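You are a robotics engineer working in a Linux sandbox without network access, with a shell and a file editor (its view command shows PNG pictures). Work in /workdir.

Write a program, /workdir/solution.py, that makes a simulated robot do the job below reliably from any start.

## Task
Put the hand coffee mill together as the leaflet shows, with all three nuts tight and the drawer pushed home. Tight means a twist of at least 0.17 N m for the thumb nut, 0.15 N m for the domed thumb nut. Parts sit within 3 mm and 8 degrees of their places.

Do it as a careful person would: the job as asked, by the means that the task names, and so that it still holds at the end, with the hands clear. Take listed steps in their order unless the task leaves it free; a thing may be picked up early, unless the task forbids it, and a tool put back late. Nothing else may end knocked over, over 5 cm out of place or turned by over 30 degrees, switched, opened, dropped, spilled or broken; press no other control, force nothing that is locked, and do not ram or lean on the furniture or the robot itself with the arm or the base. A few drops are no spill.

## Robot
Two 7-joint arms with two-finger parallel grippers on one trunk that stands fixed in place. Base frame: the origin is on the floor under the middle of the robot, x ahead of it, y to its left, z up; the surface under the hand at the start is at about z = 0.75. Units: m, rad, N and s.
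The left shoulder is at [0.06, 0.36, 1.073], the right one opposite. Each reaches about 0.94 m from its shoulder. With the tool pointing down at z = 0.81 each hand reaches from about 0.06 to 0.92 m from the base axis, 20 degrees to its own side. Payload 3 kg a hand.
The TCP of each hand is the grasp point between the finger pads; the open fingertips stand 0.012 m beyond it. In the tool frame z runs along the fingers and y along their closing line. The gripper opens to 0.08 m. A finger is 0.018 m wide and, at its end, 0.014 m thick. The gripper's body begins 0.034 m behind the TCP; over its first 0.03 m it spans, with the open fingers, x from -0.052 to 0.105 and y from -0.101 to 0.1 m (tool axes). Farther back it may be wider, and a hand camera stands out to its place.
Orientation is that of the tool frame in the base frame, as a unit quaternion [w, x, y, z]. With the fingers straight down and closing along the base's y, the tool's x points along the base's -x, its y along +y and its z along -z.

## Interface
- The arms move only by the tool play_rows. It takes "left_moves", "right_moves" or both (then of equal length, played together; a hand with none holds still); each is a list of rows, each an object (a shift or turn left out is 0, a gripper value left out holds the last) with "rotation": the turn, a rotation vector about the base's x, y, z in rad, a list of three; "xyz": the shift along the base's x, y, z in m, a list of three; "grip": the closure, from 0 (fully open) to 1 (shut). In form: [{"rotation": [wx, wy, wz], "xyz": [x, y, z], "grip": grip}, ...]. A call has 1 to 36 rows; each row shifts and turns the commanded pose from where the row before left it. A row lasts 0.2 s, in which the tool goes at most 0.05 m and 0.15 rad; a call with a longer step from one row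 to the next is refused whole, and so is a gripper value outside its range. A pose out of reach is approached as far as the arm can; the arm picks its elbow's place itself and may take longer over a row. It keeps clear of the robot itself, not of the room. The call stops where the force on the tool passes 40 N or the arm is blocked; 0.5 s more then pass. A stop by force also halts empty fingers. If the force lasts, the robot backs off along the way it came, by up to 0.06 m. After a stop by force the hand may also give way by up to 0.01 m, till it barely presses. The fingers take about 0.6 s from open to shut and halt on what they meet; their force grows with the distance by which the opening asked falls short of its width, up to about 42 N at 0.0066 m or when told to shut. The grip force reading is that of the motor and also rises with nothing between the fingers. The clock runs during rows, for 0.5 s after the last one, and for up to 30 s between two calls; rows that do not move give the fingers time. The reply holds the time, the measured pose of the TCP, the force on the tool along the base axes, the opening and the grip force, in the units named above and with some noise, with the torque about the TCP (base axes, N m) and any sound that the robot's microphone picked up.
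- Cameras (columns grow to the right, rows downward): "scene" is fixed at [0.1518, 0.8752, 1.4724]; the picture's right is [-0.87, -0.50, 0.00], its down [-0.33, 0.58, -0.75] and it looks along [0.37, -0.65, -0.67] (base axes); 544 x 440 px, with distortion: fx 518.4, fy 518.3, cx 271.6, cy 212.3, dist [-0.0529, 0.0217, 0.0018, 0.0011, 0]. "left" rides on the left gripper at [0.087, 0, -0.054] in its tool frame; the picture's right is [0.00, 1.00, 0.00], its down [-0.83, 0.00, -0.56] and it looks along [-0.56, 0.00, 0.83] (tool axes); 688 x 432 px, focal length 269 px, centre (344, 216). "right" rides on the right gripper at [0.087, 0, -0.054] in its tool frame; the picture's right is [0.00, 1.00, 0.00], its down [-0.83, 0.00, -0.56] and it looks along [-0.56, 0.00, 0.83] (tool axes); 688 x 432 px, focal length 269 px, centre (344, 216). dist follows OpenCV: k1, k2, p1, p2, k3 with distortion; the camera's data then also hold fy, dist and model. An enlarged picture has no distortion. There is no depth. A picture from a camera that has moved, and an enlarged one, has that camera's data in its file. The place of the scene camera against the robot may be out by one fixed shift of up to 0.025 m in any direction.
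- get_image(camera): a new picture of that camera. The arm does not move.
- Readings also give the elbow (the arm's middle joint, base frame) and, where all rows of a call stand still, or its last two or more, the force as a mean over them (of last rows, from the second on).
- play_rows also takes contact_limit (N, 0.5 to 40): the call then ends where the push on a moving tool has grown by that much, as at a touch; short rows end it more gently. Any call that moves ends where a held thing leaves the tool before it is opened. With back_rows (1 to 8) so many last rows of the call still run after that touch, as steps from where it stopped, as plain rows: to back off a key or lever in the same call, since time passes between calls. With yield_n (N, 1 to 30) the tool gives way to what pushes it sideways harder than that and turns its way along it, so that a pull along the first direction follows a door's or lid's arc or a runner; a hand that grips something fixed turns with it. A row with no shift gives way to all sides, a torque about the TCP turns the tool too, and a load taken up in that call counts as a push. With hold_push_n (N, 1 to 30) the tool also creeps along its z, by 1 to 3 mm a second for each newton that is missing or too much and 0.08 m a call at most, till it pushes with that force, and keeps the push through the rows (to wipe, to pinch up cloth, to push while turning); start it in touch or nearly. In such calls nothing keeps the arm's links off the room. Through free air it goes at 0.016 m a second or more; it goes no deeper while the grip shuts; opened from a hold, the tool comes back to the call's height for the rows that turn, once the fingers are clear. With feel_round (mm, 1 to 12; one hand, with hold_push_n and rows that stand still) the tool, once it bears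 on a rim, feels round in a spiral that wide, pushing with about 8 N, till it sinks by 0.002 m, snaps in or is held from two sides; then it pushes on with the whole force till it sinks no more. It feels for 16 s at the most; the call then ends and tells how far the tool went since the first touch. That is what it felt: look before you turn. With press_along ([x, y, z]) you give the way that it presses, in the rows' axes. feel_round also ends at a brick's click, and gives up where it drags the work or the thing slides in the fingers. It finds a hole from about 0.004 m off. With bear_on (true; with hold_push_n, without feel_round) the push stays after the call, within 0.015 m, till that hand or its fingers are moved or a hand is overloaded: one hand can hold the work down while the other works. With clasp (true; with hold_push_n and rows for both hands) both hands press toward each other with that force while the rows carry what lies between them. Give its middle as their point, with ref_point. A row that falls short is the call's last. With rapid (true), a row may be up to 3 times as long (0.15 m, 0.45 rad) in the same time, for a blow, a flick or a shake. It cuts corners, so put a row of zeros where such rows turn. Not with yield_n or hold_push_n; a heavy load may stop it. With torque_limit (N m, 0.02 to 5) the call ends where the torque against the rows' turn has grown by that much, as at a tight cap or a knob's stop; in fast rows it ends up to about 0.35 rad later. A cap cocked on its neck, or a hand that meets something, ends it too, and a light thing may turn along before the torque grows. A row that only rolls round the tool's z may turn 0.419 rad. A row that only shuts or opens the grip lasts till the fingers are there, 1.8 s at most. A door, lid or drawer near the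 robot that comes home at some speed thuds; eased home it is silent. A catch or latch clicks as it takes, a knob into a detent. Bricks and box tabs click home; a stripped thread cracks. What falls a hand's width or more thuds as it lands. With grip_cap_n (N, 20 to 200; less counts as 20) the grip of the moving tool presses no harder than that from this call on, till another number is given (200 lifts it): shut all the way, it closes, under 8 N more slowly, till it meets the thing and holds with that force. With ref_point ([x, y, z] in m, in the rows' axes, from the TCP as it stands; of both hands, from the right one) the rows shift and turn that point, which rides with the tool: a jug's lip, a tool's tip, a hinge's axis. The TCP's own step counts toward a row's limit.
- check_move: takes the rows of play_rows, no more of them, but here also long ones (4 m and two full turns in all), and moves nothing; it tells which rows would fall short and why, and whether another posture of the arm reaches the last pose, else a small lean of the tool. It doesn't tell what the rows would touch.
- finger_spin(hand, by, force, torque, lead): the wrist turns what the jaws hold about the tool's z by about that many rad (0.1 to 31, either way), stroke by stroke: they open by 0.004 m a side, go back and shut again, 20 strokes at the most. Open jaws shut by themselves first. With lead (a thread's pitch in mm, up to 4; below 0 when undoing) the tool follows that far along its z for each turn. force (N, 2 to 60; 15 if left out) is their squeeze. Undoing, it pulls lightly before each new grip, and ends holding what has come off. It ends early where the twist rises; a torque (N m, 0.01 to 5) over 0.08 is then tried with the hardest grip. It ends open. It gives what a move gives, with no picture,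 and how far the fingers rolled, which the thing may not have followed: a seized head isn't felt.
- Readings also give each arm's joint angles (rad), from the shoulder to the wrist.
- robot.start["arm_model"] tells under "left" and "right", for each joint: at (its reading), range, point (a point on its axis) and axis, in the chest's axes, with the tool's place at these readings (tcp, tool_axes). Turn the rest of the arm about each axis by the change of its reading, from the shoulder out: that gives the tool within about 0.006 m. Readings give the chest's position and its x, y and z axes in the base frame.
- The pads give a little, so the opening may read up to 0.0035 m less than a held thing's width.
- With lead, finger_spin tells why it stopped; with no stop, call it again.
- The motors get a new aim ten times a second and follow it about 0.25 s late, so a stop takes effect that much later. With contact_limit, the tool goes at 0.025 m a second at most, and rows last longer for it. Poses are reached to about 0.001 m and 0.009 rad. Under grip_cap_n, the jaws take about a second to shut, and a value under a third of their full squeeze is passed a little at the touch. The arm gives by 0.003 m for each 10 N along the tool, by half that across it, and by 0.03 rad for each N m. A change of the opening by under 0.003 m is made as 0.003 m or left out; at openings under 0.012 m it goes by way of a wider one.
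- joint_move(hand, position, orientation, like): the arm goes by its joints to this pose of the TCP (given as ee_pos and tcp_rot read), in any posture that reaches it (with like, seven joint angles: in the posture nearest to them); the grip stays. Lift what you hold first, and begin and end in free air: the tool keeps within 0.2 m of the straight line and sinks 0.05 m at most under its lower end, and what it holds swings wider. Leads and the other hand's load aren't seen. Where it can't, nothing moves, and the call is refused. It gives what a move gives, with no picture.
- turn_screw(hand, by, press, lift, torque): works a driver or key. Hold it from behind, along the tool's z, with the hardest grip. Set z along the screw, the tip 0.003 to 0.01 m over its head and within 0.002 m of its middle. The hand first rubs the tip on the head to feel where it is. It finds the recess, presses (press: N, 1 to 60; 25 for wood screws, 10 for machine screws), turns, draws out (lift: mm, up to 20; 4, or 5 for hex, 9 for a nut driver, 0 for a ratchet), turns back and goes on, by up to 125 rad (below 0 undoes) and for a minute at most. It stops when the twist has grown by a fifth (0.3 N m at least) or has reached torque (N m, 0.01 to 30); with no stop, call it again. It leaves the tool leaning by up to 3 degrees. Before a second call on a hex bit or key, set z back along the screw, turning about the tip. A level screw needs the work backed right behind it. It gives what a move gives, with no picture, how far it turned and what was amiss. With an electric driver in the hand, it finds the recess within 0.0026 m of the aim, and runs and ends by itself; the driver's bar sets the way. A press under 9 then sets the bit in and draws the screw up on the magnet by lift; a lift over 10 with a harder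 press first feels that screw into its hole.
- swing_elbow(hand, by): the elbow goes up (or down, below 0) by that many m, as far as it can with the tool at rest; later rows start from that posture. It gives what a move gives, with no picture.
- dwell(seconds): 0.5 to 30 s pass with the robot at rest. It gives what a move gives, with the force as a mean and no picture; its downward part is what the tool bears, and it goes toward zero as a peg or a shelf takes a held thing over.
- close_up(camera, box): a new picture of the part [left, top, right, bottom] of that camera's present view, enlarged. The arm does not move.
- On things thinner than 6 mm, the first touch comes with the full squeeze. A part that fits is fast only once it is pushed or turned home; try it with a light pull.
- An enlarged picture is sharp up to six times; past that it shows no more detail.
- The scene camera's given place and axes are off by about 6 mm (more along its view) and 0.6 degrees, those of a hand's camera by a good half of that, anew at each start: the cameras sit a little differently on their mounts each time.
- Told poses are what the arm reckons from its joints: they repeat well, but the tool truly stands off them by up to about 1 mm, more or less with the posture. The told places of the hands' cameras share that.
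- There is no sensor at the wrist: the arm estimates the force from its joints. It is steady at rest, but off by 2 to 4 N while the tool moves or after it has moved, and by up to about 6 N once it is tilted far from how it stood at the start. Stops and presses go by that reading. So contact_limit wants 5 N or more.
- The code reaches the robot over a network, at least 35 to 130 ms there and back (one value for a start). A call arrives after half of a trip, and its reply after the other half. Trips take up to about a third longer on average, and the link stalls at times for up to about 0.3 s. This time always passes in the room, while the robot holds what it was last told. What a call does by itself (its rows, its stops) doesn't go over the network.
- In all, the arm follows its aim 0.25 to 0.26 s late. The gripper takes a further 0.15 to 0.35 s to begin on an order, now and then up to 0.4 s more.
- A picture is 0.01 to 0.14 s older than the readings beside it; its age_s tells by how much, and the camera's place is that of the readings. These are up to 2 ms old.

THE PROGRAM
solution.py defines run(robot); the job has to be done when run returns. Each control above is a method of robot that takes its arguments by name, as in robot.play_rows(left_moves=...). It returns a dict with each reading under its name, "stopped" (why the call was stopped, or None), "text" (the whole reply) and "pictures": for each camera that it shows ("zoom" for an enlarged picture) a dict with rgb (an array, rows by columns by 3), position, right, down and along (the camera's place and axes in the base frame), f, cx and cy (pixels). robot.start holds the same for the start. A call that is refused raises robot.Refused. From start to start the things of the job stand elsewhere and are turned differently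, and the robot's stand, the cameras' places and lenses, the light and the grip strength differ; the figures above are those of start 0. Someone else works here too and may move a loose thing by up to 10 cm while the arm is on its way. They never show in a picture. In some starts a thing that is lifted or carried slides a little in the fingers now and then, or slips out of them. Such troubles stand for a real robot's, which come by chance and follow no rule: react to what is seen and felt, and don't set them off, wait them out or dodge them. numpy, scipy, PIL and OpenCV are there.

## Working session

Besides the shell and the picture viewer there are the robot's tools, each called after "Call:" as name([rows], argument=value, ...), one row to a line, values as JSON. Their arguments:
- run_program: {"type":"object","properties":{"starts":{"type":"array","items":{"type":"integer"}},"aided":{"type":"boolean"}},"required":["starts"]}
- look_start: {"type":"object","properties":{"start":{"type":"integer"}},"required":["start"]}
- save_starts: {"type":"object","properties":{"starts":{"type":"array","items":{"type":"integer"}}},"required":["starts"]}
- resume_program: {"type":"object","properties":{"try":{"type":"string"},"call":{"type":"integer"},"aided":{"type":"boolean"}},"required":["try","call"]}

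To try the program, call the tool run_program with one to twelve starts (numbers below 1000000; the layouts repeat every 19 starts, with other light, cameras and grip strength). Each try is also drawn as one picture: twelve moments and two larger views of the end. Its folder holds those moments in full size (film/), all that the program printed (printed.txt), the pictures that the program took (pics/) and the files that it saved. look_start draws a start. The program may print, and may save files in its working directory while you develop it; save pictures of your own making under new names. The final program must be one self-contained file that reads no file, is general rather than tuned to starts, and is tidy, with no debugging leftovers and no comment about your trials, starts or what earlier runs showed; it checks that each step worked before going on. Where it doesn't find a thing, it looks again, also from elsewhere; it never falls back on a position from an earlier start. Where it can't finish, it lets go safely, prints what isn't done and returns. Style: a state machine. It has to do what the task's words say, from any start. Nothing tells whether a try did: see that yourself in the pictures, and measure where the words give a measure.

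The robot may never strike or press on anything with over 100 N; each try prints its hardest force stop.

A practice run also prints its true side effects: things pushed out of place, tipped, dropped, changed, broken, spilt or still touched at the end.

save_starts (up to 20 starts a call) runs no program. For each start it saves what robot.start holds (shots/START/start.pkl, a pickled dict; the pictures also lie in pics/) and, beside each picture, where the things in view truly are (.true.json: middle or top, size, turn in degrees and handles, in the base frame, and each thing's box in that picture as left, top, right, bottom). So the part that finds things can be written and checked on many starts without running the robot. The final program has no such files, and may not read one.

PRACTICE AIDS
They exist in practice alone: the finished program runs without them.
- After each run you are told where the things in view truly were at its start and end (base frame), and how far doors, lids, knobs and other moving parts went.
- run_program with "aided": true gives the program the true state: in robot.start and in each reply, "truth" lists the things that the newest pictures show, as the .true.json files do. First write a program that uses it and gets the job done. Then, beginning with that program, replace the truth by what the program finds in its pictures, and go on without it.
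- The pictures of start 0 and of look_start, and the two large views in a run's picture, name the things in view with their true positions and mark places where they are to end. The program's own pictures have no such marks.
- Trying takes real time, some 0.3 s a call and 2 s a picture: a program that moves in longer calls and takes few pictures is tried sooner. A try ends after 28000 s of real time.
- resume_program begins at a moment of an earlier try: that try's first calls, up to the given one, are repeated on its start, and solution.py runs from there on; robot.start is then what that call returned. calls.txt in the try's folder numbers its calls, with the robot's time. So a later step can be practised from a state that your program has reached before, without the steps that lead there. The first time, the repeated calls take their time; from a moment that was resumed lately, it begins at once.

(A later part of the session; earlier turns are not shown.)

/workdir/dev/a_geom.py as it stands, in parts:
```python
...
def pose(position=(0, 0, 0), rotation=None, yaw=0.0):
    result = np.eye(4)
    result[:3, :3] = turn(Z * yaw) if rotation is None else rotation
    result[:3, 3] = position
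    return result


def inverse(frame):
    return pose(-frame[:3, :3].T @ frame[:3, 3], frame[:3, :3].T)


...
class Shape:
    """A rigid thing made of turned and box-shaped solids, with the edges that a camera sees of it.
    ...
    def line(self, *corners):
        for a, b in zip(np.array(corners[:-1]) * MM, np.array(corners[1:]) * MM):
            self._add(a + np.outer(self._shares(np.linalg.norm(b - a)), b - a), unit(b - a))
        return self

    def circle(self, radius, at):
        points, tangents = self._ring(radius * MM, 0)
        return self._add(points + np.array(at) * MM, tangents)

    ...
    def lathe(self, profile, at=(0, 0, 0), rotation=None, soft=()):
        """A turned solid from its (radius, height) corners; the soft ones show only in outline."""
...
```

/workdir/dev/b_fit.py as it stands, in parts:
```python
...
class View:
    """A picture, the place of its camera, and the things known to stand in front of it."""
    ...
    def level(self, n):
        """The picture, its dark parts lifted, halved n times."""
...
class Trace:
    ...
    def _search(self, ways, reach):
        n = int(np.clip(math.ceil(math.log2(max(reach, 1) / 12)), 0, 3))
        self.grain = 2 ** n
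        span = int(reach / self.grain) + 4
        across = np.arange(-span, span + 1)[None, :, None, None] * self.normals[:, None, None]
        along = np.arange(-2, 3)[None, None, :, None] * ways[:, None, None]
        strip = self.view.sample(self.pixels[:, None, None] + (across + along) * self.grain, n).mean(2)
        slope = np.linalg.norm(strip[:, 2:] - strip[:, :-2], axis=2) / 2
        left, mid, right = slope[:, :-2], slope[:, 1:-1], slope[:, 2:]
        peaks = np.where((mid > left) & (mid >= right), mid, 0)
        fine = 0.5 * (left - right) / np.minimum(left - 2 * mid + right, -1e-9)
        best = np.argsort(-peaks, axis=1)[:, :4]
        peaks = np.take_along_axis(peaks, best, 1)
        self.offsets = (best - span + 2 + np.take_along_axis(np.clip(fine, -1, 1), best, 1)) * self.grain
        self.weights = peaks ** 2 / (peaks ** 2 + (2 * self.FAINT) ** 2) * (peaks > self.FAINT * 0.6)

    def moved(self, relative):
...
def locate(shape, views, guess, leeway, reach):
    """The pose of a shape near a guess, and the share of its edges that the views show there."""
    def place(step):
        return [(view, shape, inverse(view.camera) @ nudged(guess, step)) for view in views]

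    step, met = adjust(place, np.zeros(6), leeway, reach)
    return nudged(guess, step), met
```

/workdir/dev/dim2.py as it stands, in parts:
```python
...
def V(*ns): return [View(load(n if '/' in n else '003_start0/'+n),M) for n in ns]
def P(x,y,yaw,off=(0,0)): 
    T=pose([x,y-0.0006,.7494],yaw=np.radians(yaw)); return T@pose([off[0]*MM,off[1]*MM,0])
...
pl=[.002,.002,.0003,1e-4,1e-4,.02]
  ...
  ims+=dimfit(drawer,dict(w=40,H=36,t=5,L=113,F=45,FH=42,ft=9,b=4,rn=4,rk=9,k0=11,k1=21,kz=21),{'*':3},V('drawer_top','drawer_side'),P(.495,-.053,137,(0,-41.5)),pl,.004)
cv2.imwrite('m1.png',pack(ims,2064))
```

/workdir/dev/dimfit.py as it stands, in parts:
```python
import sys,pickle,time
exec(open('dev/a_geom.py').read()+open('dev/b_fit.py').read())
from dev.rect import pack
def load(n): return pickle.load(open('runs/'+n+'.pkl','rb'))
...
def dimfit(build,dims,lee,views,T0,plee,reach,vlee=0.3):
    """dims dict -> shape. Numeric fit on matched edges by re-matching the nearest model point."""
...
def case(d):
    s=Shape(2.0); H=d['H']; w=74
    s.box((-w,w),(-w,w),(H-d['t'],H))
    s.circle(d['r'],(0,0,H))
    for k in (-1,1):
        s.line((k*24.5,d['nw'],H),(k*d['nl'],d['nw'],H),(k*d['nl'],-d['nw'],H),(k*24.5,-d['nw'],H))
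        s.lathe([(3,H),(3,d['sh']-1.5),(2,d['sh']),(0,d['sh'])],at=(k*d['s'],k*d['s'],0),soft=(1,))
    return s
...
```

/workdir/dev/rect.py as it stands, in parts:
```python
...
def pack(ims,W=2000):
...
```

View /workdir/m2.png

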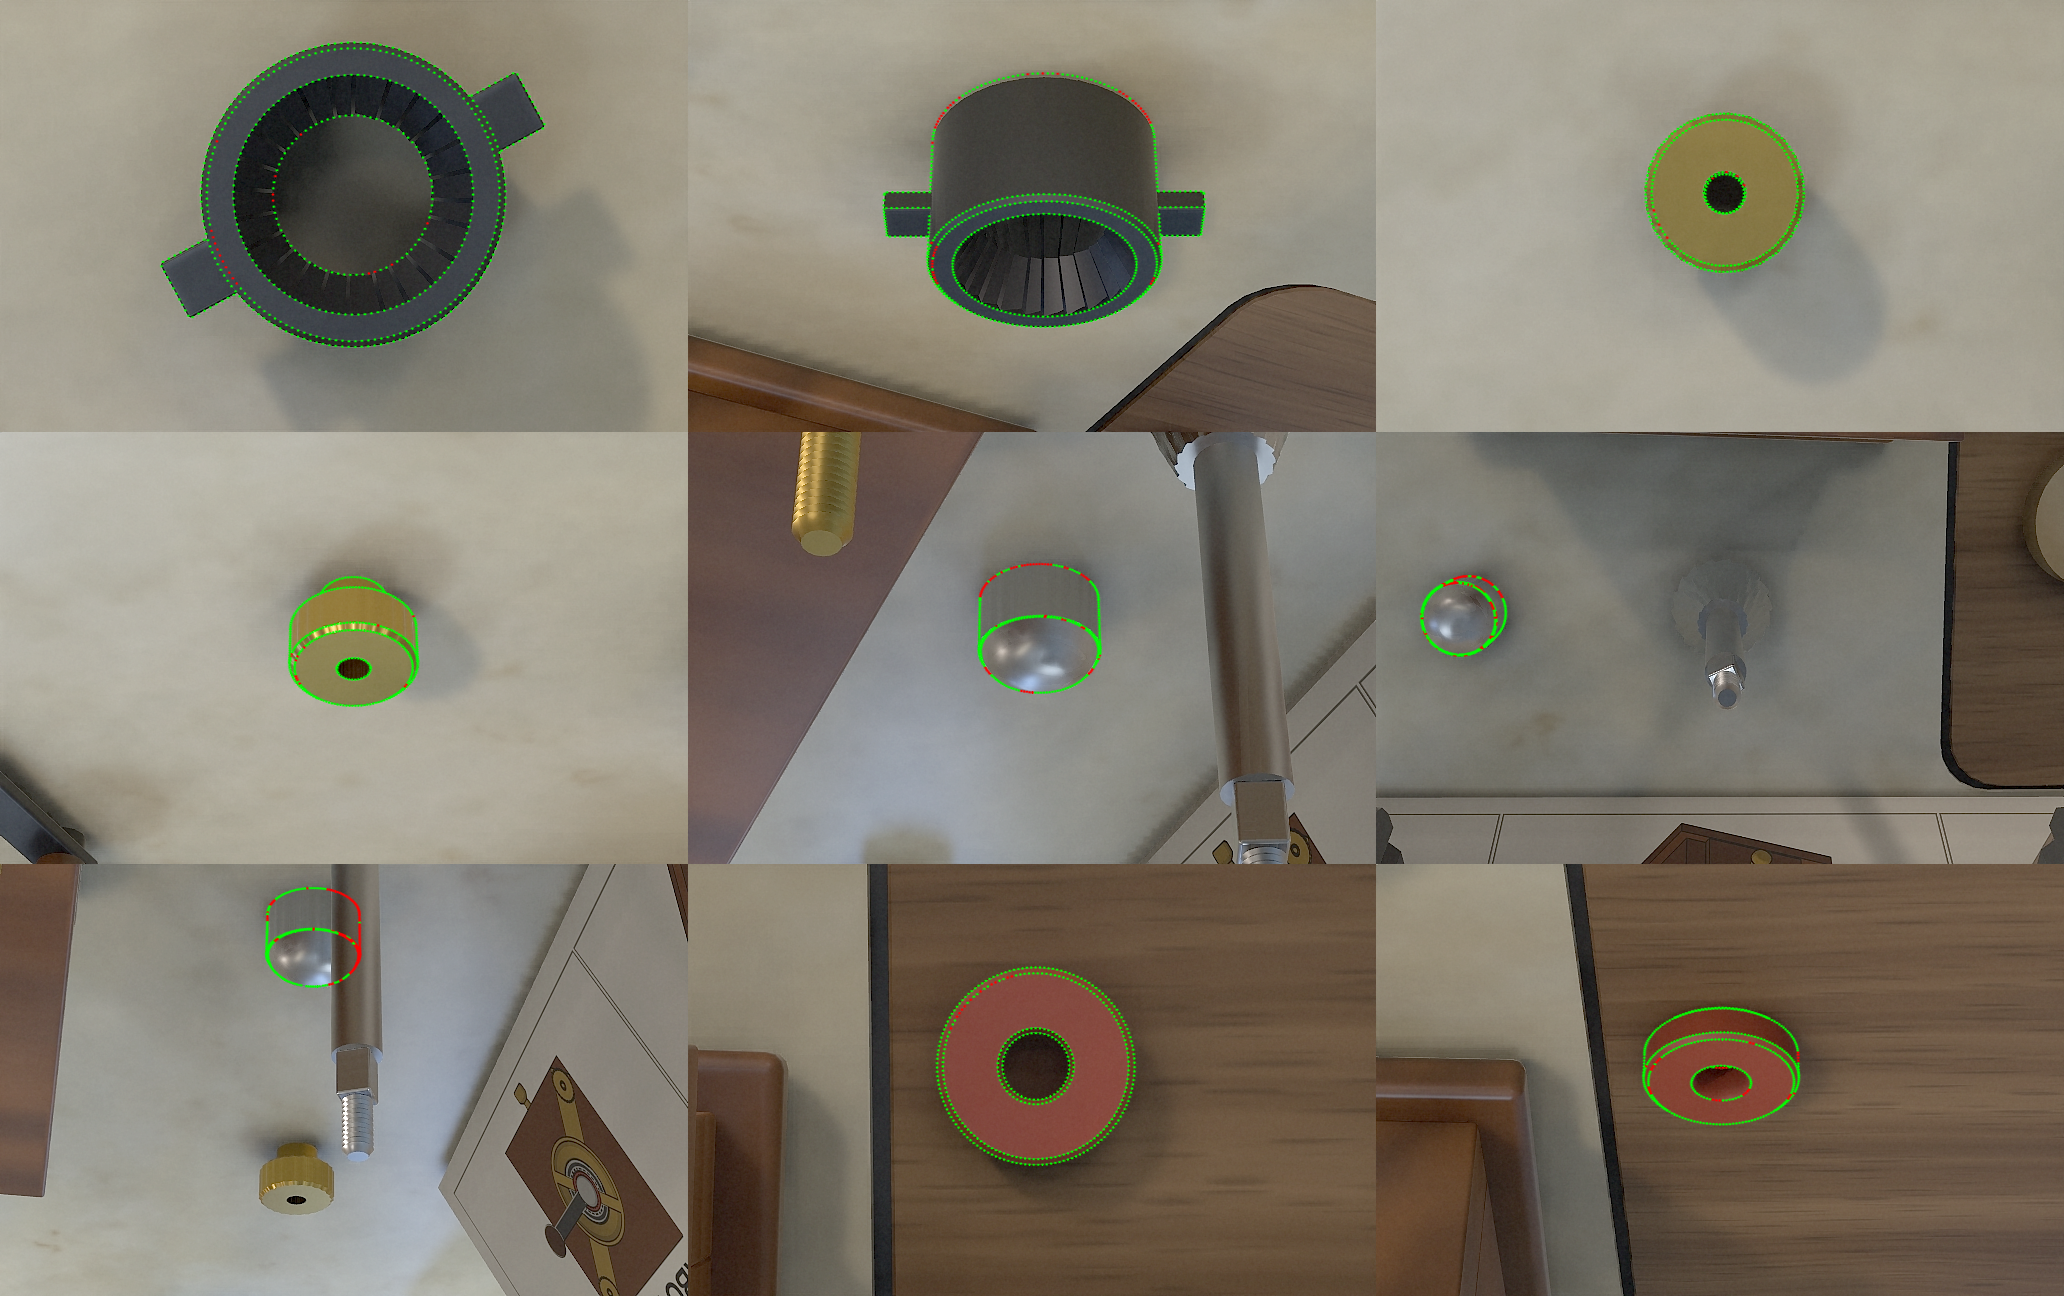

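View /workdir/m1.png

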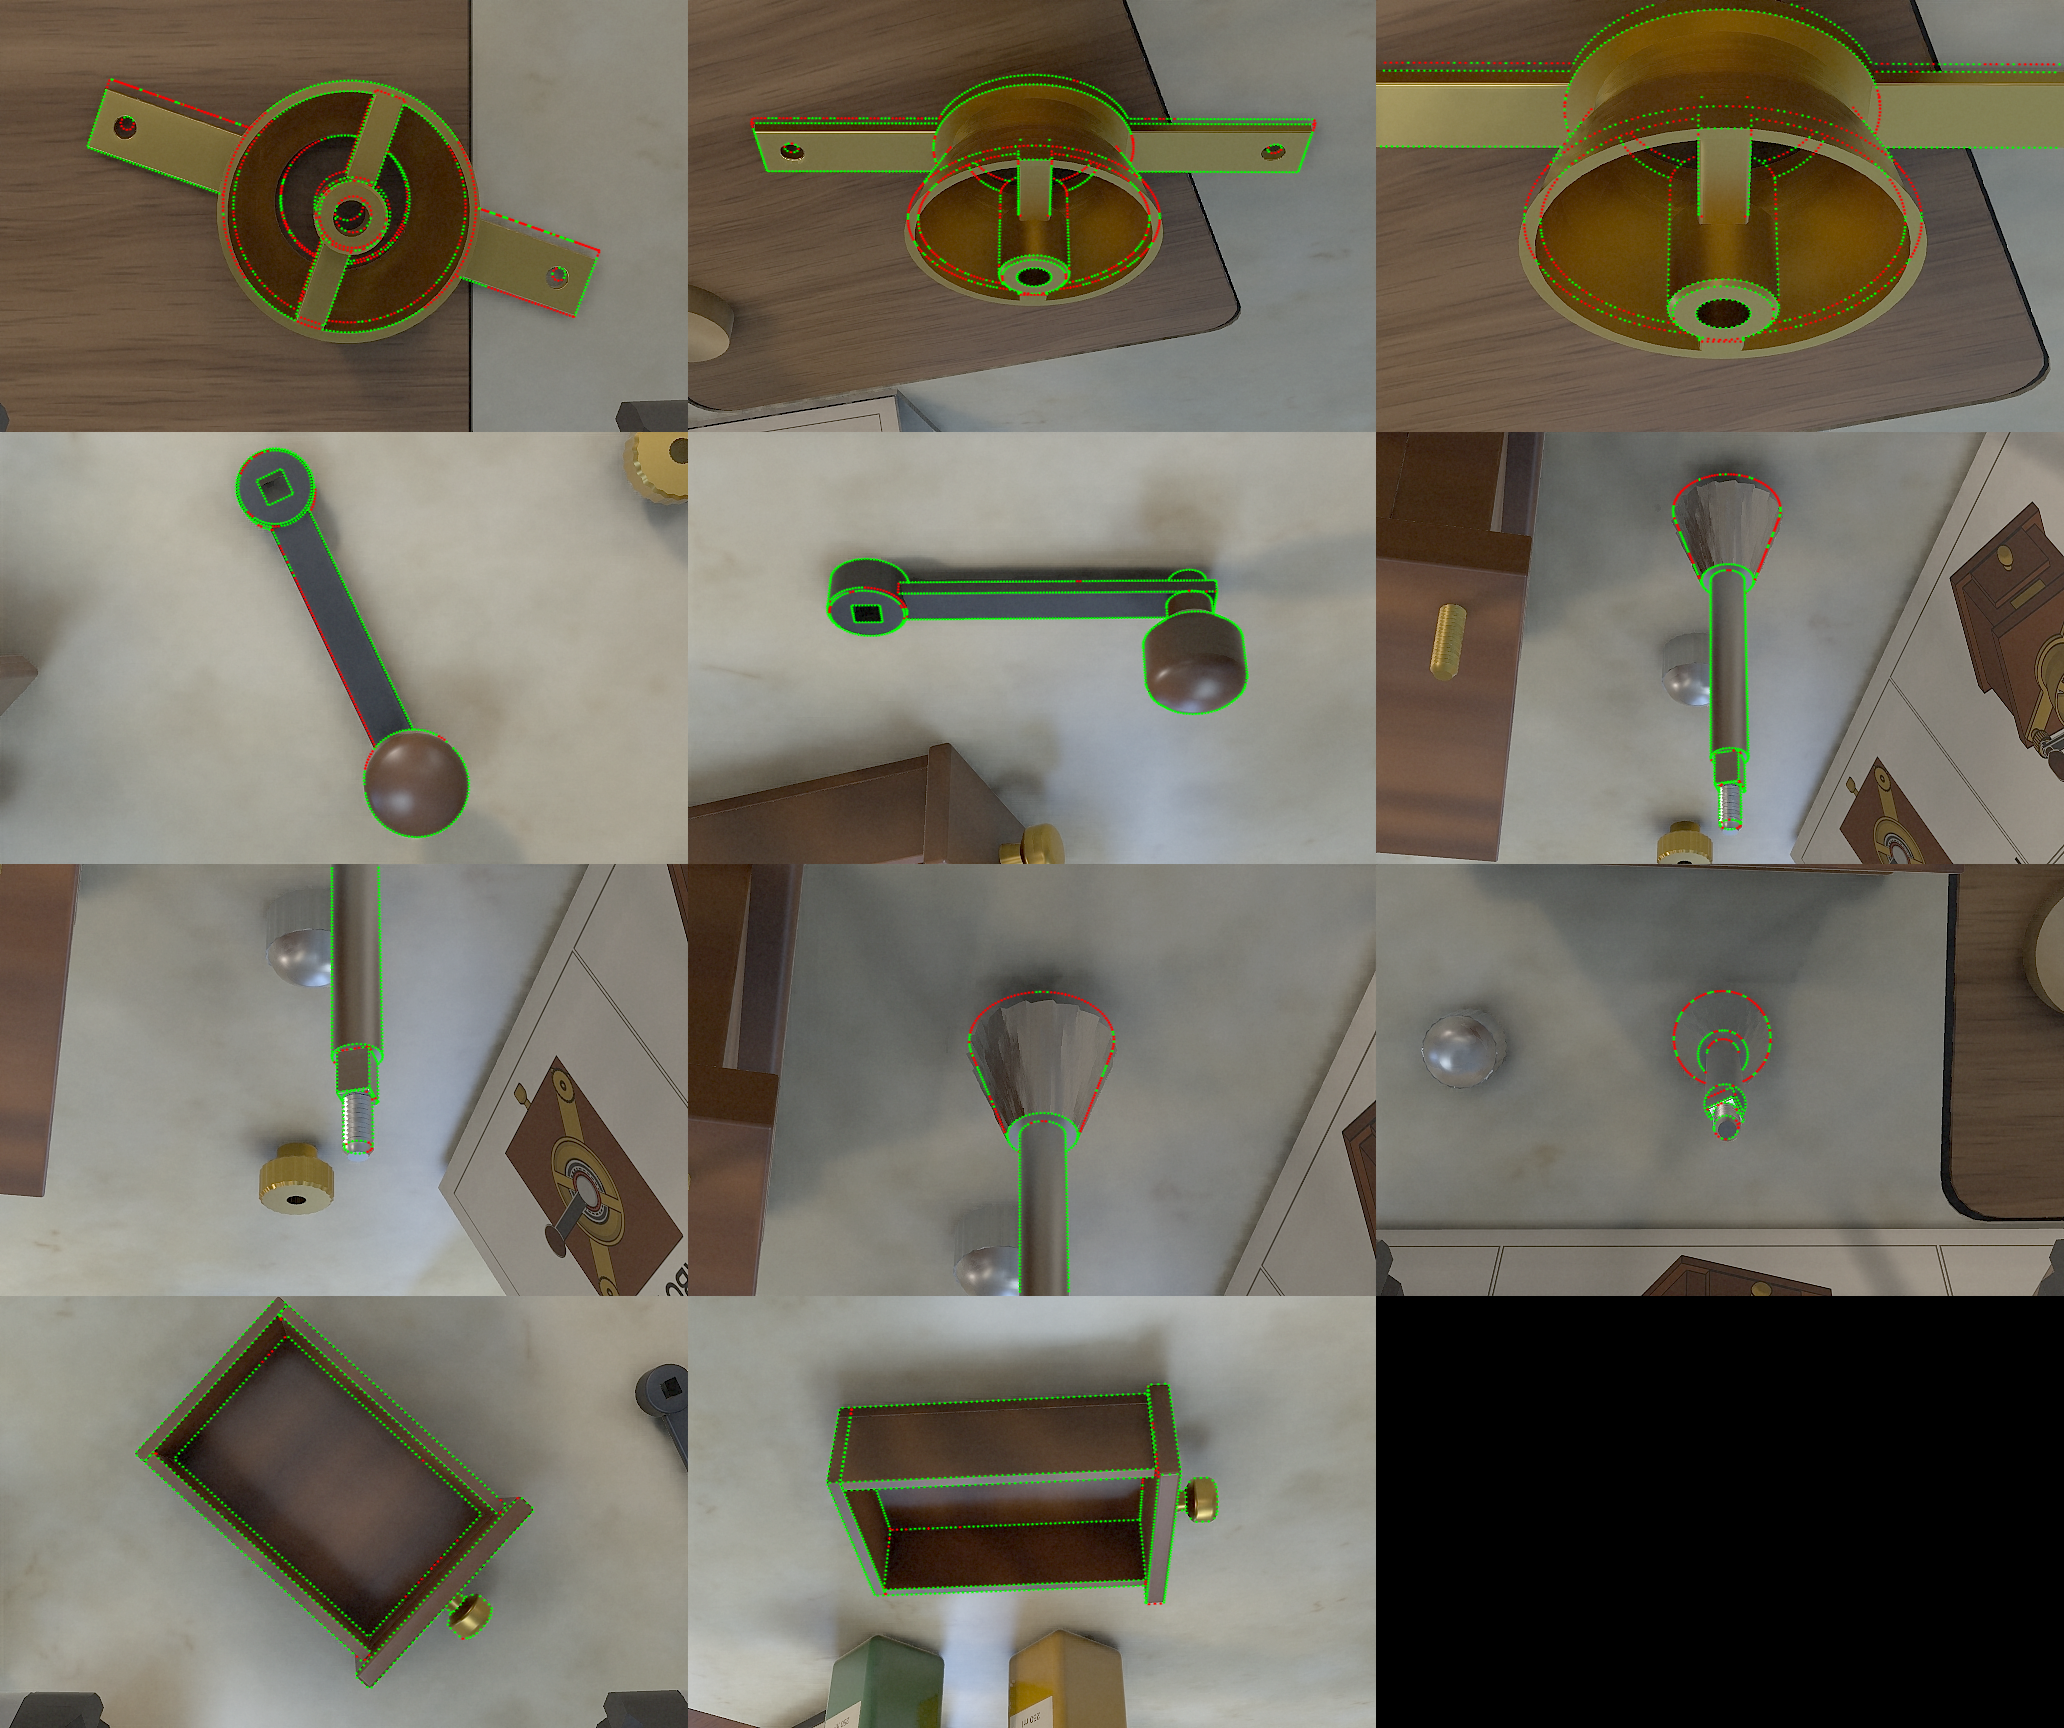

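```bash
cd /workdir; python3 - <<'EOF'
import re
s=open('dev/b_fit.py').read()
s=s.replace("""        self.weights = peaks ** 2 / (peaks ** 2 + (2 * self.FAINT) ** 2) * (peaks > self.FAINT * 0.6)
""","""        self.weights = peaks ** 2 / (peaks ** 2 + (2 * self.FAINT) ** 2) * np.sqrt(peaks / (peaks[:, :1] + 1e-9))
""")
open('dev/b_fit.py','w').write(s)
s=open('dev/dim2.py').read()
s=s.replace("cv2.imwrite('m1.png',pack(ims,2064))","""
def casef(d):
    s=Shape(2.0); H=87; w=73.9; b=d['b']
    s.box((-w,w),(-w,w),(H-d['t'],H)); s.circle(24.4,(0,0,H))
    for k in (-1,1): s.lathe([(3,H),(3,103.5),(2,105),(0,105)],at=(k*58,k*58,0),soft=(1,))
    s.box((-d['bw'],d['bw']),(-d['bw'],d['bw']),(0,d['bh']))
    for k in (-1,1): s.box((k*d['o'],k*b),(-b,b),(d['bh'],H-d['t']))
    s.box((-d['o'],d['o']),(-b,b),(d['oh'],H-d['t']))
    s.line((-d['lw'],-b-.5,d['l1']),(-d['lw'],-b-.5,d['l0']),(d['lw'],-b-.5,d['l0']),(d['lw'],-b-.5,d['l1']))
    return s
def bearing(d):
    s=Shape(.7); s.circle(d['R'],(0,0,d['z'])); s.circle(d['r'],(0,0,d['z'])); return s
def pads(g):
  def f(d):
    s=Shape(.5)
    for k in(-1,1):
        y0=k*(g+d['y0']); y1=k*(g+d['y1']); y2=k*(g+d['y2']); x=d['x']
        s.line((x,y0,d['z1']),(x,y1,d['z1'])); s.line((x,y1,d['z1']-1),(x,y2,d['z0']),(x,y0,d['z0'])); s.line((-d['xb'],y0,d['z0']),(-d['xb'],k*(g+d['y3']),d['z0']))
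    return s
  return f
if 'h' in which:
  D=dict(r0=23,R0=33,z0=4,R1=31,z1=12,R=41,H=37,Ri=38,zi=6,rh=5.3,rb=11,Hb=54,L=93,w=12,t=4,re=4,e=82,bw=5,bz=37.4)
  ims+=dimfit(hopper,D,{'*':2},V('hopper_side','hopper_side2'),P(.6675,.592,71),[.0005,.0005]+pl[2:],.0015)
  ims+=dimfit(hopper,D,{'*':2},V('hopper_top'),P(.669,.592,71),pl,.002)
  ims+=dimfit(spindle,dict(c0=12.5,R0=16.5,R1=7.6,c1=37.5,r=4.9,s0=96.5,s1=105.5,q=3.25,rt=2.9,H=117,tip=1.9),{'*':1},V('spindle_side','spindle_side2','spindle_side3'),P(.753,.2824,-66),[.0003,.0003]+pl[2:],.001)[1:]
  ims+=dimfit(bearing,dict(R=12,r=5.5,z=58),{'*':4},V('004_start0/cal0','004_start0/cal1','004_start0/cal2','004_start0/cal4','case_side2','case_top2'),P(.62206,.26884,0),[1e-4]*6,.003)[-2:]
  v=[View(load('003_start0/case_front'))]; D=dict(t=11.7,b=64,bw=73.5,bh=10,o=41,oh=48,lw=25,l0=56,l1=70)
  T,m=locate(case(dict(H=87,t=11.7,r=24.3,nw=6,nl=33.5,sh=105,s=58)),v,P(.622,.269,-2.2),[.005]*3+[.01]*3,.01)
  ims+=dimfit(casef,D,{'*':3},v,T,[.001]*3+[.005]*3,.003)
cv2.imwrite('m1.png',pack(ims,2064))""")
open('dev/dim2.py','w').write(s)
EOF
python3 -m dev.dim2 h
```

```text
r0=22.46(0.29) R0=34.10(0.11) z0=3.89(0.17) R1=31.37(0.75) z1=11.86(1.87) R=40.43(0.10) H=36.81(0.12) Ri=37.93(0.10) zi=5.84(0.38) rh=5.37(0.17) rb=10.99(0.07) Hb=53.83(0.14) L=92.91(0.23) w=11.00(0.08) t=3.50(0.12) re=3.99(0.22) e=82.14(0.31) bw=5.03(0.09) bz=37.20(0.26)
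pose [0.66807 0.59044 0.74976] 70.45 0.0 views [-0.09  0.21 -0.2  -0.11  0.13 -0.16]
r0=24.43(0.11) R0=33.00(2.00) z0=4.00(2.00) R1=31.00(2.00) z1=12.00(2.00) R=41.50(0.18) H=38.58(0.92) Ri=38.21(0.17) zi=4.61(1.33) rh=5.44(0.19) rb=11.01(0.12) Hb=53.24(1.08) L=93.18(0.44) w=10.86(0.09) t=3.10(1.17) re=3.99(0.19) e=82.37(0.44) bw=4.77(0.11) bz=38.98(1.13)
pose [0.66842 0.59103 0.74942] 70.48 0.0 views [ 0.01  0.01 -0.02]
c0=13.40(0.31) R0=16.62(0.09) R1=7.74(0.10) c1=37.19(0.29) r=4.92(0.04) s0=96.28(0.29) s1=105.28(0.30) q=3.23(0.08) rt=2.77(0.11) H=117.68(0.32) tip=1.90(0.14)
pose [0.75292 0.2817  0.7495 ] -65.41 0.0 views [ 0.03  0.08 -0.06  0.03  0.03 -0.05  0.01 -0.01  0.01]
R=10.94(0.05) r=5.49(0.07) z=66.30(0.33)
pose [0.62207 0.2682  0.74941] 0.0 0.0 views [-0.07  0.07 -0.03 -0.01  0.19 -0.08 -0.    0.01  0.01  0.15 -0.09  0.02
  0.03  0.07  0.04 -0.19  0.13 -0.01]
t=11.14(0.20) b=64.05(0.16) bw=73.07(0.18) bh=12.62(0.19) o=41.21(0.13) oh=51.53(0.25) lw=25.09(0.35) l0=57.53(0.30) l1=70.00(3.00)
pose [0.62537 0.26829 0.74828] -2.12 0.25 views [ 0.    0.04 -0.  ]
```

View /workdir/m1.png

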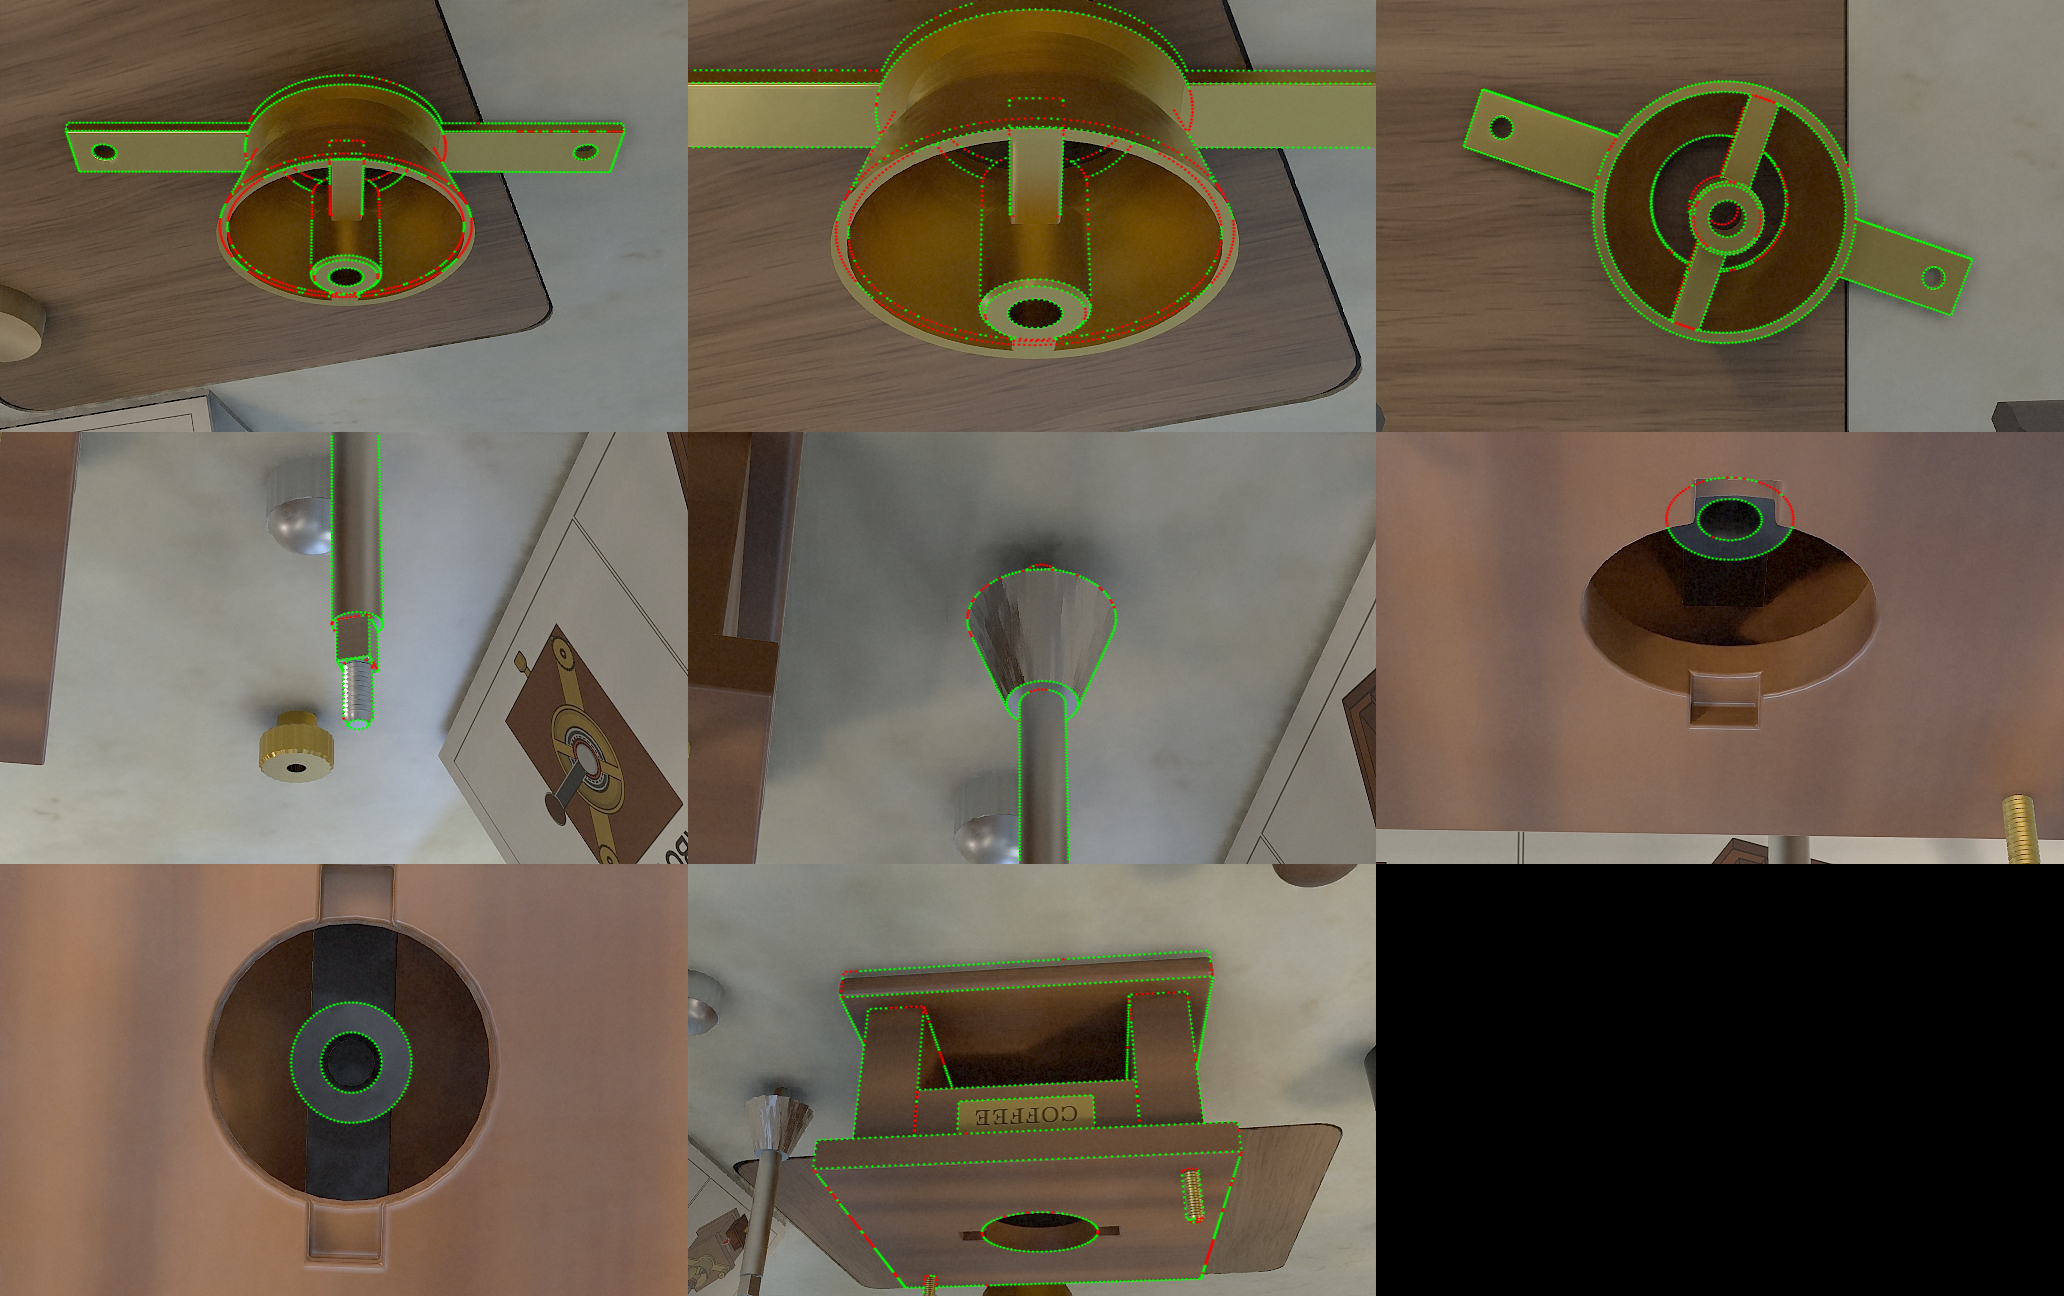

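```bash
cd /workdir; cat > dev/dim3.py <<'EOF'
import sys; sys.argv=['x']
exec(open('dev/dim2.py').read().split("pl=[")[0])
pl=[.002,.002,.0003,1e-4,1e-4,.02]
def hopper(d):
    s=Shape(1.2)
    s.lathe([(d['r0'],0),(d['R0'],0),(d['R0'],d['z0']),(d['R1'],d['z0']),(d['R1'],d['z1']),(d['R'],d['H']),(d['Ri'],d['H']),(d['r0'],d['zi']),(d['r0'],0)],soft=(4,))
    s.lathe([(d['rh'],d['zb']),(d['rb'],d['zb']),(d['rb'],d['Hb']-1),(d['rb']-1,d['Hb']),(d['rh'],d['Hb']),(d['rh'],d['zb'])])
    for k in(-1,1):
        s.box((k*32,k*d['L']),(-d['w'],d['w']),(0,d['t'])); s.circle(d['re'],(k*d['e'],0,d['t']))
        for j in (-1,1): s.line((j*d['bw'],k*10,d['bz']),(j*d['bw'],k*37,d['bz']))
    return s
ims=[]
D=dict(r0=24.4,R0=34,z0=4,R1=28,z1=10,R=41.3,H=40,Ri=38.1,zi=8,rh=5.4,rb=11,Hb=54,L=93,w=11,t=3.5,re=4,e=82.2,bw=5,bz=39,zb=28)
ims+=dimfit(hopper,D,{'*':2},V('hopper_side','hopper_side2'),P(.668,.591,70.45),[.0005,.0005]+pl[2:],.0015)[1:]
def pads(d,g):
    s=Shape(.5)
    for k in(-1,1):
        y=lambda n:k*(g+d[n]); x=d['x']
        s.line((x,k*(g+2.5),d['z1']),(x,y('y1'),d['z1'])); s.line((x,y('y1'),d['z1']-1),(x,y('y2'),d['z0']),(x,k*(g+1),d['z0'])); s.line((-d['xb'],k*(g+1),d['z0']),(-d['xb'],y('y2'),d['z0']))
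        s.line((x,y('y3'),d['z1']-1),(x,y('y4'),d['z0']))
    return s
log=pickle.load(open('runs/004_start0/log.pk','rb'))
CAM=pose([0.087,0,-0.054],np.array([[0,1,0],[-0.8264,0,-0.5631],[-0.5631,0,0.8264]]).T)
# nominal camera in tool frame
acc=[]
for n in ['cal0','cal1','cal2','cal3','cal4','cal5','fing0','fing4']:
    r=log[n]; q=r['left_tcp_rot']; T=pose(r['left_ee_pos'],Rotation.from_quat(q[1:]+q[:1]).as_matrix())
    acc.append(inverse(T)@View(load('004_start0/'+n)).told)
print(np.mean(acc,0).round(5),np.std(acc,0).round(5))
CAM=np.mean(acc,0); CAM[:3,:3]=Rotation.from_matrix(CAM[:3,:3]).as_matrix()
for n in ['fing0','fing4','fing7']:
    v=V('004_start0/'+n); g=log[n]['left_opening']*500
    ims+=dimfit(lambda d:pads(d,g),dict(x=8.7,xb=8.7,z1=11.5,z0=-6.3,y1=7.8,y2=8.5,y3=12,y4=14),{'*':1.5},v,v[0].told@inverse(CAM),[1e-5,.001,1e-5,1e-4,1e-4,1e-4],.0015,vlee=0.01)
def disc(d): return Shape(1.).lathe([(d['r'],0),(d['R'],0),(d['R'],d['H']),(d['r'],d['H']),(d['r'],0)])
ims+=dimfit(disc,dict(r=4.2,R=23,H=12),{'*':3},V('004_start0/cal0','004_start0/cal3','case_side'),P(.702,.41,0),[.01,.01,.0003,1e-4,1e-4,1e-4],.008)[:2]
cv2.imwrite('m1.png',pack(ims,2064))
EOF
python3 -m dev.dim3; grep -l leaflet shots/*/pics/*.true.json | head -3
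```

```text
r0=24.35(0.23) R0=34.15(0.10) z0=3.87(0.15) R1=27.63(0.14) z1=9.22(0.53) R=41.33(0.08) H=39.84(0.12) Ri=38.04(0.08) zi=8.43(0.30) rh=5.38(0.17) rb=11.01(0.07) Hb=53.87(0.14) L=93.01(0.23) w=11.01(0.09) t=3.49(0.12) re=4.00(0.22) e=82.23(0.31) bw=4.95(0.11) bz=39.50(1.91) zb=26.96(0.29)
pose [0.6684  0.59016 0.74959] 70.44 0.0 views [-0.06  0.08 -0.12 -0.08  0.01 -0.08]
[[ 8.0000e-05 -8.2633e-01 -5.6319e-01  8.6220e-02]
 [ 1.0000e+00  4.0000e-04 -4.5000e-04  2.1000e-04]
 [ 6.0000e-04 -5.6319e-01  8.2633e-01 -5.3410e-02]
 [ 0.0000e+00  0.0000e+00  0.0000e+00  1.0000e+00]] [[0.0017  0.00092 0.00134 0.00041]
 [0.      0.0016  0.00117 0.00037]
 [0.00101 0.00134 0.00092 0.00029]
 [0.      0.      0.      0.     ]]
x=9.41(0.66) xb=8.10(0.84) z1=11.26(0.63) z0=-6.16(0.44) y1=8.64(0.47) y2=8.85(0.47) y3=13.10(0.59) y4=14.10(0.93)
pose [0.45108 0.59999 0.94999] 179.74 179.73 views [ 0. -0. -0.]
x=9.40(0.71) xb=8.17(0.89) z1=11.25(0.66) z0=-6.13(0.48) y1=8.95(0.37) y2=9.05(0.36) y3=13.61(0.41) y4=13.90(0.40)
pose [0.45109 0.59981 0.95027] 179.73 179.66 views [ 0. -0. -0.]
x=8.74(0.76) xb=8.85(0.94) z1=9.22(0.66) z0=-5.75(0.50) y1=9.36(0.29) y2=9.35(0.29) y3=14.10(0.32) y4=14.24(0.32)
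pose [0.45109 0.59985 0.95027] 179.73 179.66 views [-0. -0. -0.]
r=3.53(0.44) R=22.20(0.13) H=14.67(0.40)
pose [0.70156 0.40498 0.74942] 0.0 0.0 views [-0.   -0.11 -0.05  0.03  0.09  0.04 -0.03  0.02 -0.01]
```

View /workdir/m1.png

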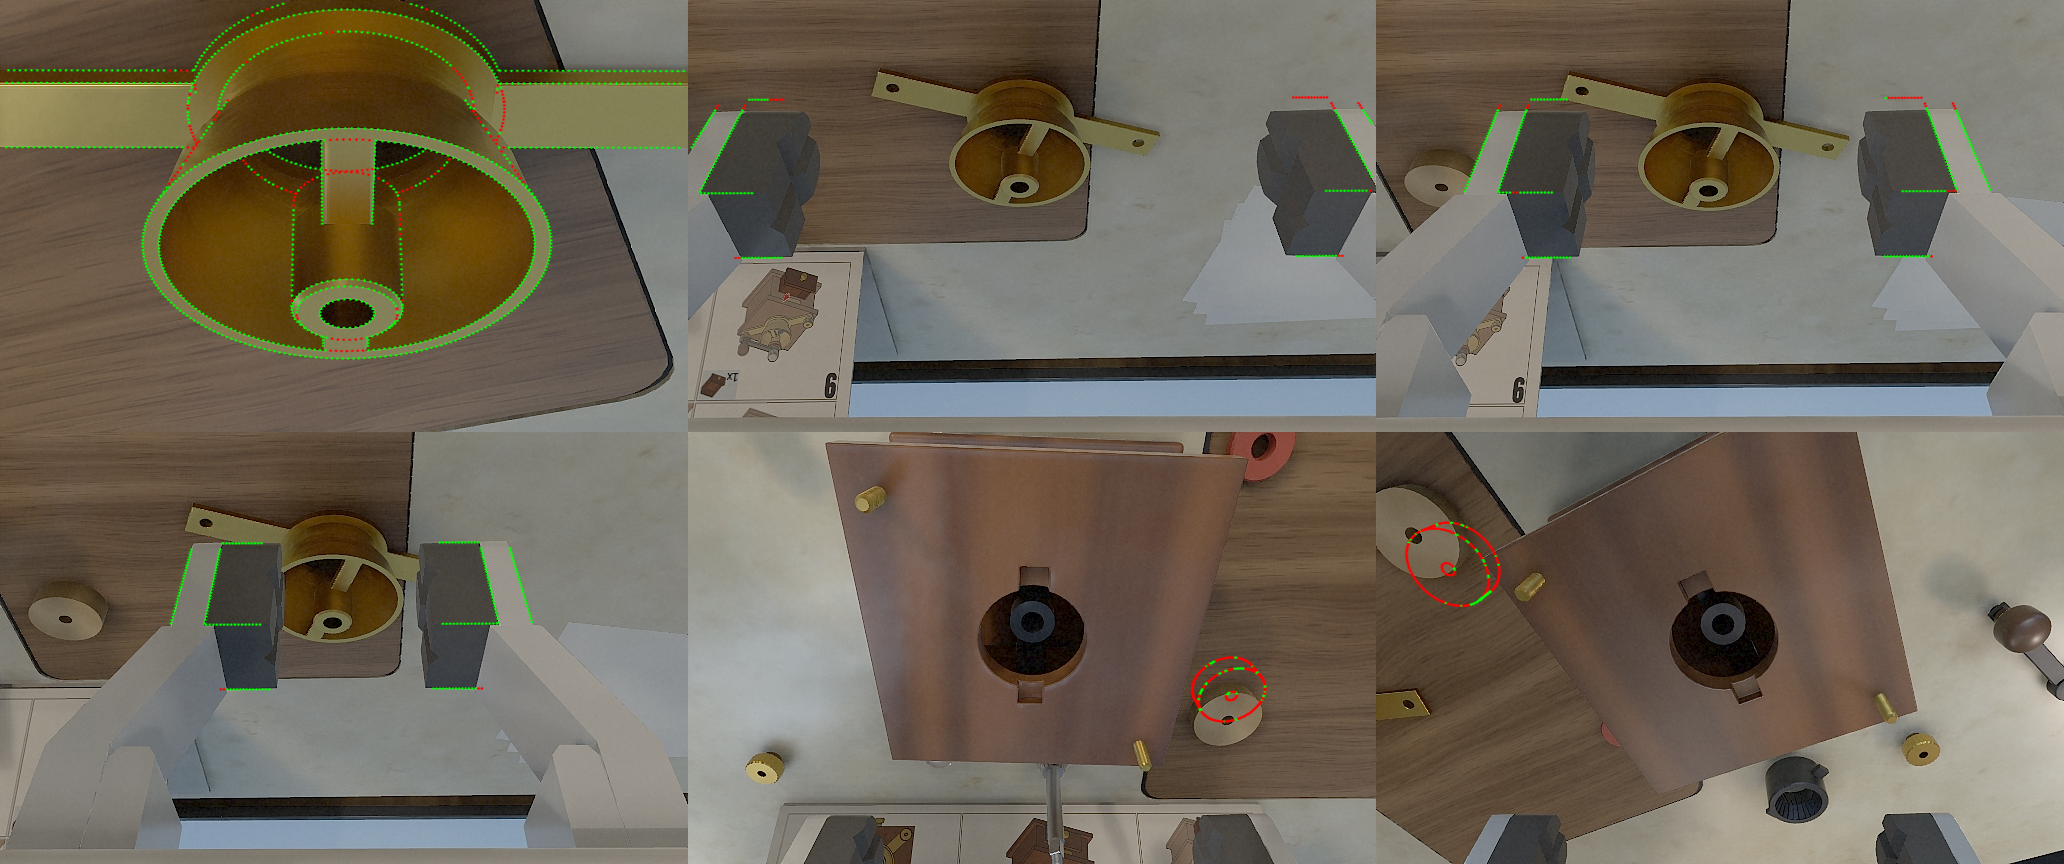

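```bash
cd /workdir; cat > dev/t1.py <<'EOF'
from dev.dimfit import *
for i in range(8):
    r=pickle.load(open(f'shots/{i}/start.pkl','rb'))
    for h in('left','right'):
        q=r[h+'_tcp_rot']; T=pose(r[h+'_ee_pos'],Rotation.from_quat(q[1:]+q[:1]).as_matrix())
        C=inverse(T)@View(r['pictures'][h]).told
        print(i,h,(C[:3,3]*1e3).round(2),C[:3,2].round(4),C[:3,0].round(4))
log=pickle.load(open('runs/004_start0/log.pk','rb'))
for n in ['cal0','cal1','cal2','cal3','cal4','cal5','fing0','fing4','fing7']:
    r=log[n]; q=r['left_tcp_rot']; T=pose(r['left_ee_pos'],Rotation.from_quat(q[1:]+q[:1]).as_matrix())
    C=inverse(T)@View(load('004_start0/'+n)).told
    print(n,(C[:3,3]*1e3).round(2),C[:3,2].round(4),C[:3,0].round(4))
# pixel convention
a=View(load('004_start0/cal1_w')); b=View(load('004_start0/cal1'))
k=a.f/b.f; Mx=np.array([[k,0,a.centre[0]-k*b.centre[0]],[0,k,a.centre[1]-k*b.centre[1]]])
w=cv2.warpAffine(a.level(0),Mx,(688,432),flags=cv2.INTER_CUBIC|cv2.WARP_INVERSE_MAP)
print(k,cv2.phaseCorrelate(w.mean(2),cv2.GaussianBlur(b.level(0),(0,0),1).mean(2),cv2.createHanningWindow((688,432),cv2.CV_32F)),(a.told-b.told)[:3,3])
EOF
python3 -m dev.t1
```

```text
0 left [ 8.601e+01 -7.000e-02 -5.363e+01] [-5.642e-01  5.000e-04  8.257e-01] [ 7.e-04  1.e+00 -1.e-04]
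0 right [ 86.9   0.1 -54.2] [-0.5633  0.      0.8262] [5.e-04 1.e+00 3.e-04]
1 left [ 87.1    0.27 -53.5 ] [-5.619e-01 -8.000e-04  8.272e-01] [-9.e-04  1.e+00  4.e-04]
1 right [ 86.7  -0.1 -54. ] [-0.5621 -0.0009  0.8271] [-6.e-04  1.e+00  6.e-04]
2 left [ 86.7   0.3 -53.4] [-5.625e-01 -2.000e-04  8.268e-01] [-3.e-04  1.e+00 -0.e+00]
2 right [ 87.3   0.2 -53.9] [-5.628e-01 -5.000e-04  8.266e-01] [-1.2e-03  1.0e+00 -2.0e-04]
3 left [ 86.5    0.33 -53.4 ] [-5.632e-01 -3.000e-04  8.263e-01] [0.001 1.    0.001]
3 right [ 8.66e+01 -7.00e-02 -5.40e+01] [-5.628e-01 -7.000e-04  8.266e-01] [0.001  1.     0.0016]
4 left [ 86.9   0.3 -53.6] [-5.619e-01  3.000e-04  8.272e-01] [-0.0011  1.     -0.0011]
4 right [ 86.6   -0.39 -53.8 ] [-5.626e-01 -8.000e-04  8.268e-01] [-8.e-04  1.e+00  4.e-04]
5 left [ 86.    0.2 -53.2] [-0.5626 -0.0013  0.8267] [-2.1e-03  1.0e+00  2.0e-04]
5 right [ 86.51   0.   -54.03] [-5.633e-01 -7.000e-04  8.262e-01] [-1.5e-03  1.0e+00 -2.0e-04]
6 left [ 86.1   0.4 -53.6] [-5.623e-01  4.000e-04  8.269e-01] [ 6.e-04  1.e+00 -1.e-04]
6 right [ 86.6   0.2 -54.1] [-5.618e-01 -3.000e-04  8.273e-01] [4.e-04 1.e+00 6.e-04]
7 left [ 86.29   0.63 -53.87] [-0.5616 -0.001   0.8274] [-1.6e-03  1.0e+00  1.0e-04]
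7 right [ 8.669e+01 -2.000e-02 -5.437e+01] [-0.5622 -0.0019  0.827 ] [-2.6e-03  1.0e+00  5.0e-04]
cal0 [ 86.29   0.52 -52.95] [-5.660e-01 -4.000e-04  8.244e-01] [0.0014 1.     0.0014]
cal1 [ 86.52   0.74 -53.9 ] [-5.620e-01  5.000e-04  8.271e-01] [-0.0016  1.     -0.0017]
cal2 [ 86.62  -0.35 -53.14] [-0.5631 -0.0031  0.8264] [-0.003   1.      0.0017]
cal3 [ 86.9    0.14 -53.7 ] [-0.5613 -0.0012  0.8276] [-1.4e-03  1.0e+00  5.0e-04]
cal4 [ 85.63   0.62 -53.34] [-0.5631  0.      0.8264] [0.0018 1.     0.0012]
cal5 [ 85.97   0.21 -53.29] [-5.643e-01 -6.000e-04  8.256e-01] [6.0e-04 1.0e+00 1.1e-03]
fing0 [ 85.89  -0.   -53.37] [-5.625e-01  8.000e-04  8.268e-01] [1.5e-03 1.0e+00 1.0e-04]
fing4 [ 85.92  -0.21 -53.59] [-5.632e-01  3.000e-04  8.263e-01] [1.4e-03 1.0e+00 6.0e-04]
fing7 [ 85.92  -0.21 -53.59] [-5.632e-01  3.000e-04  8.263e-01] [1.4e-03 1.0e+00 6.0e-04]
0.6366217175301633 ((-0.07253973546022507, -0.08674209233711849), 0.9071316544411113) [-0.0002  0.      0.    ]
```

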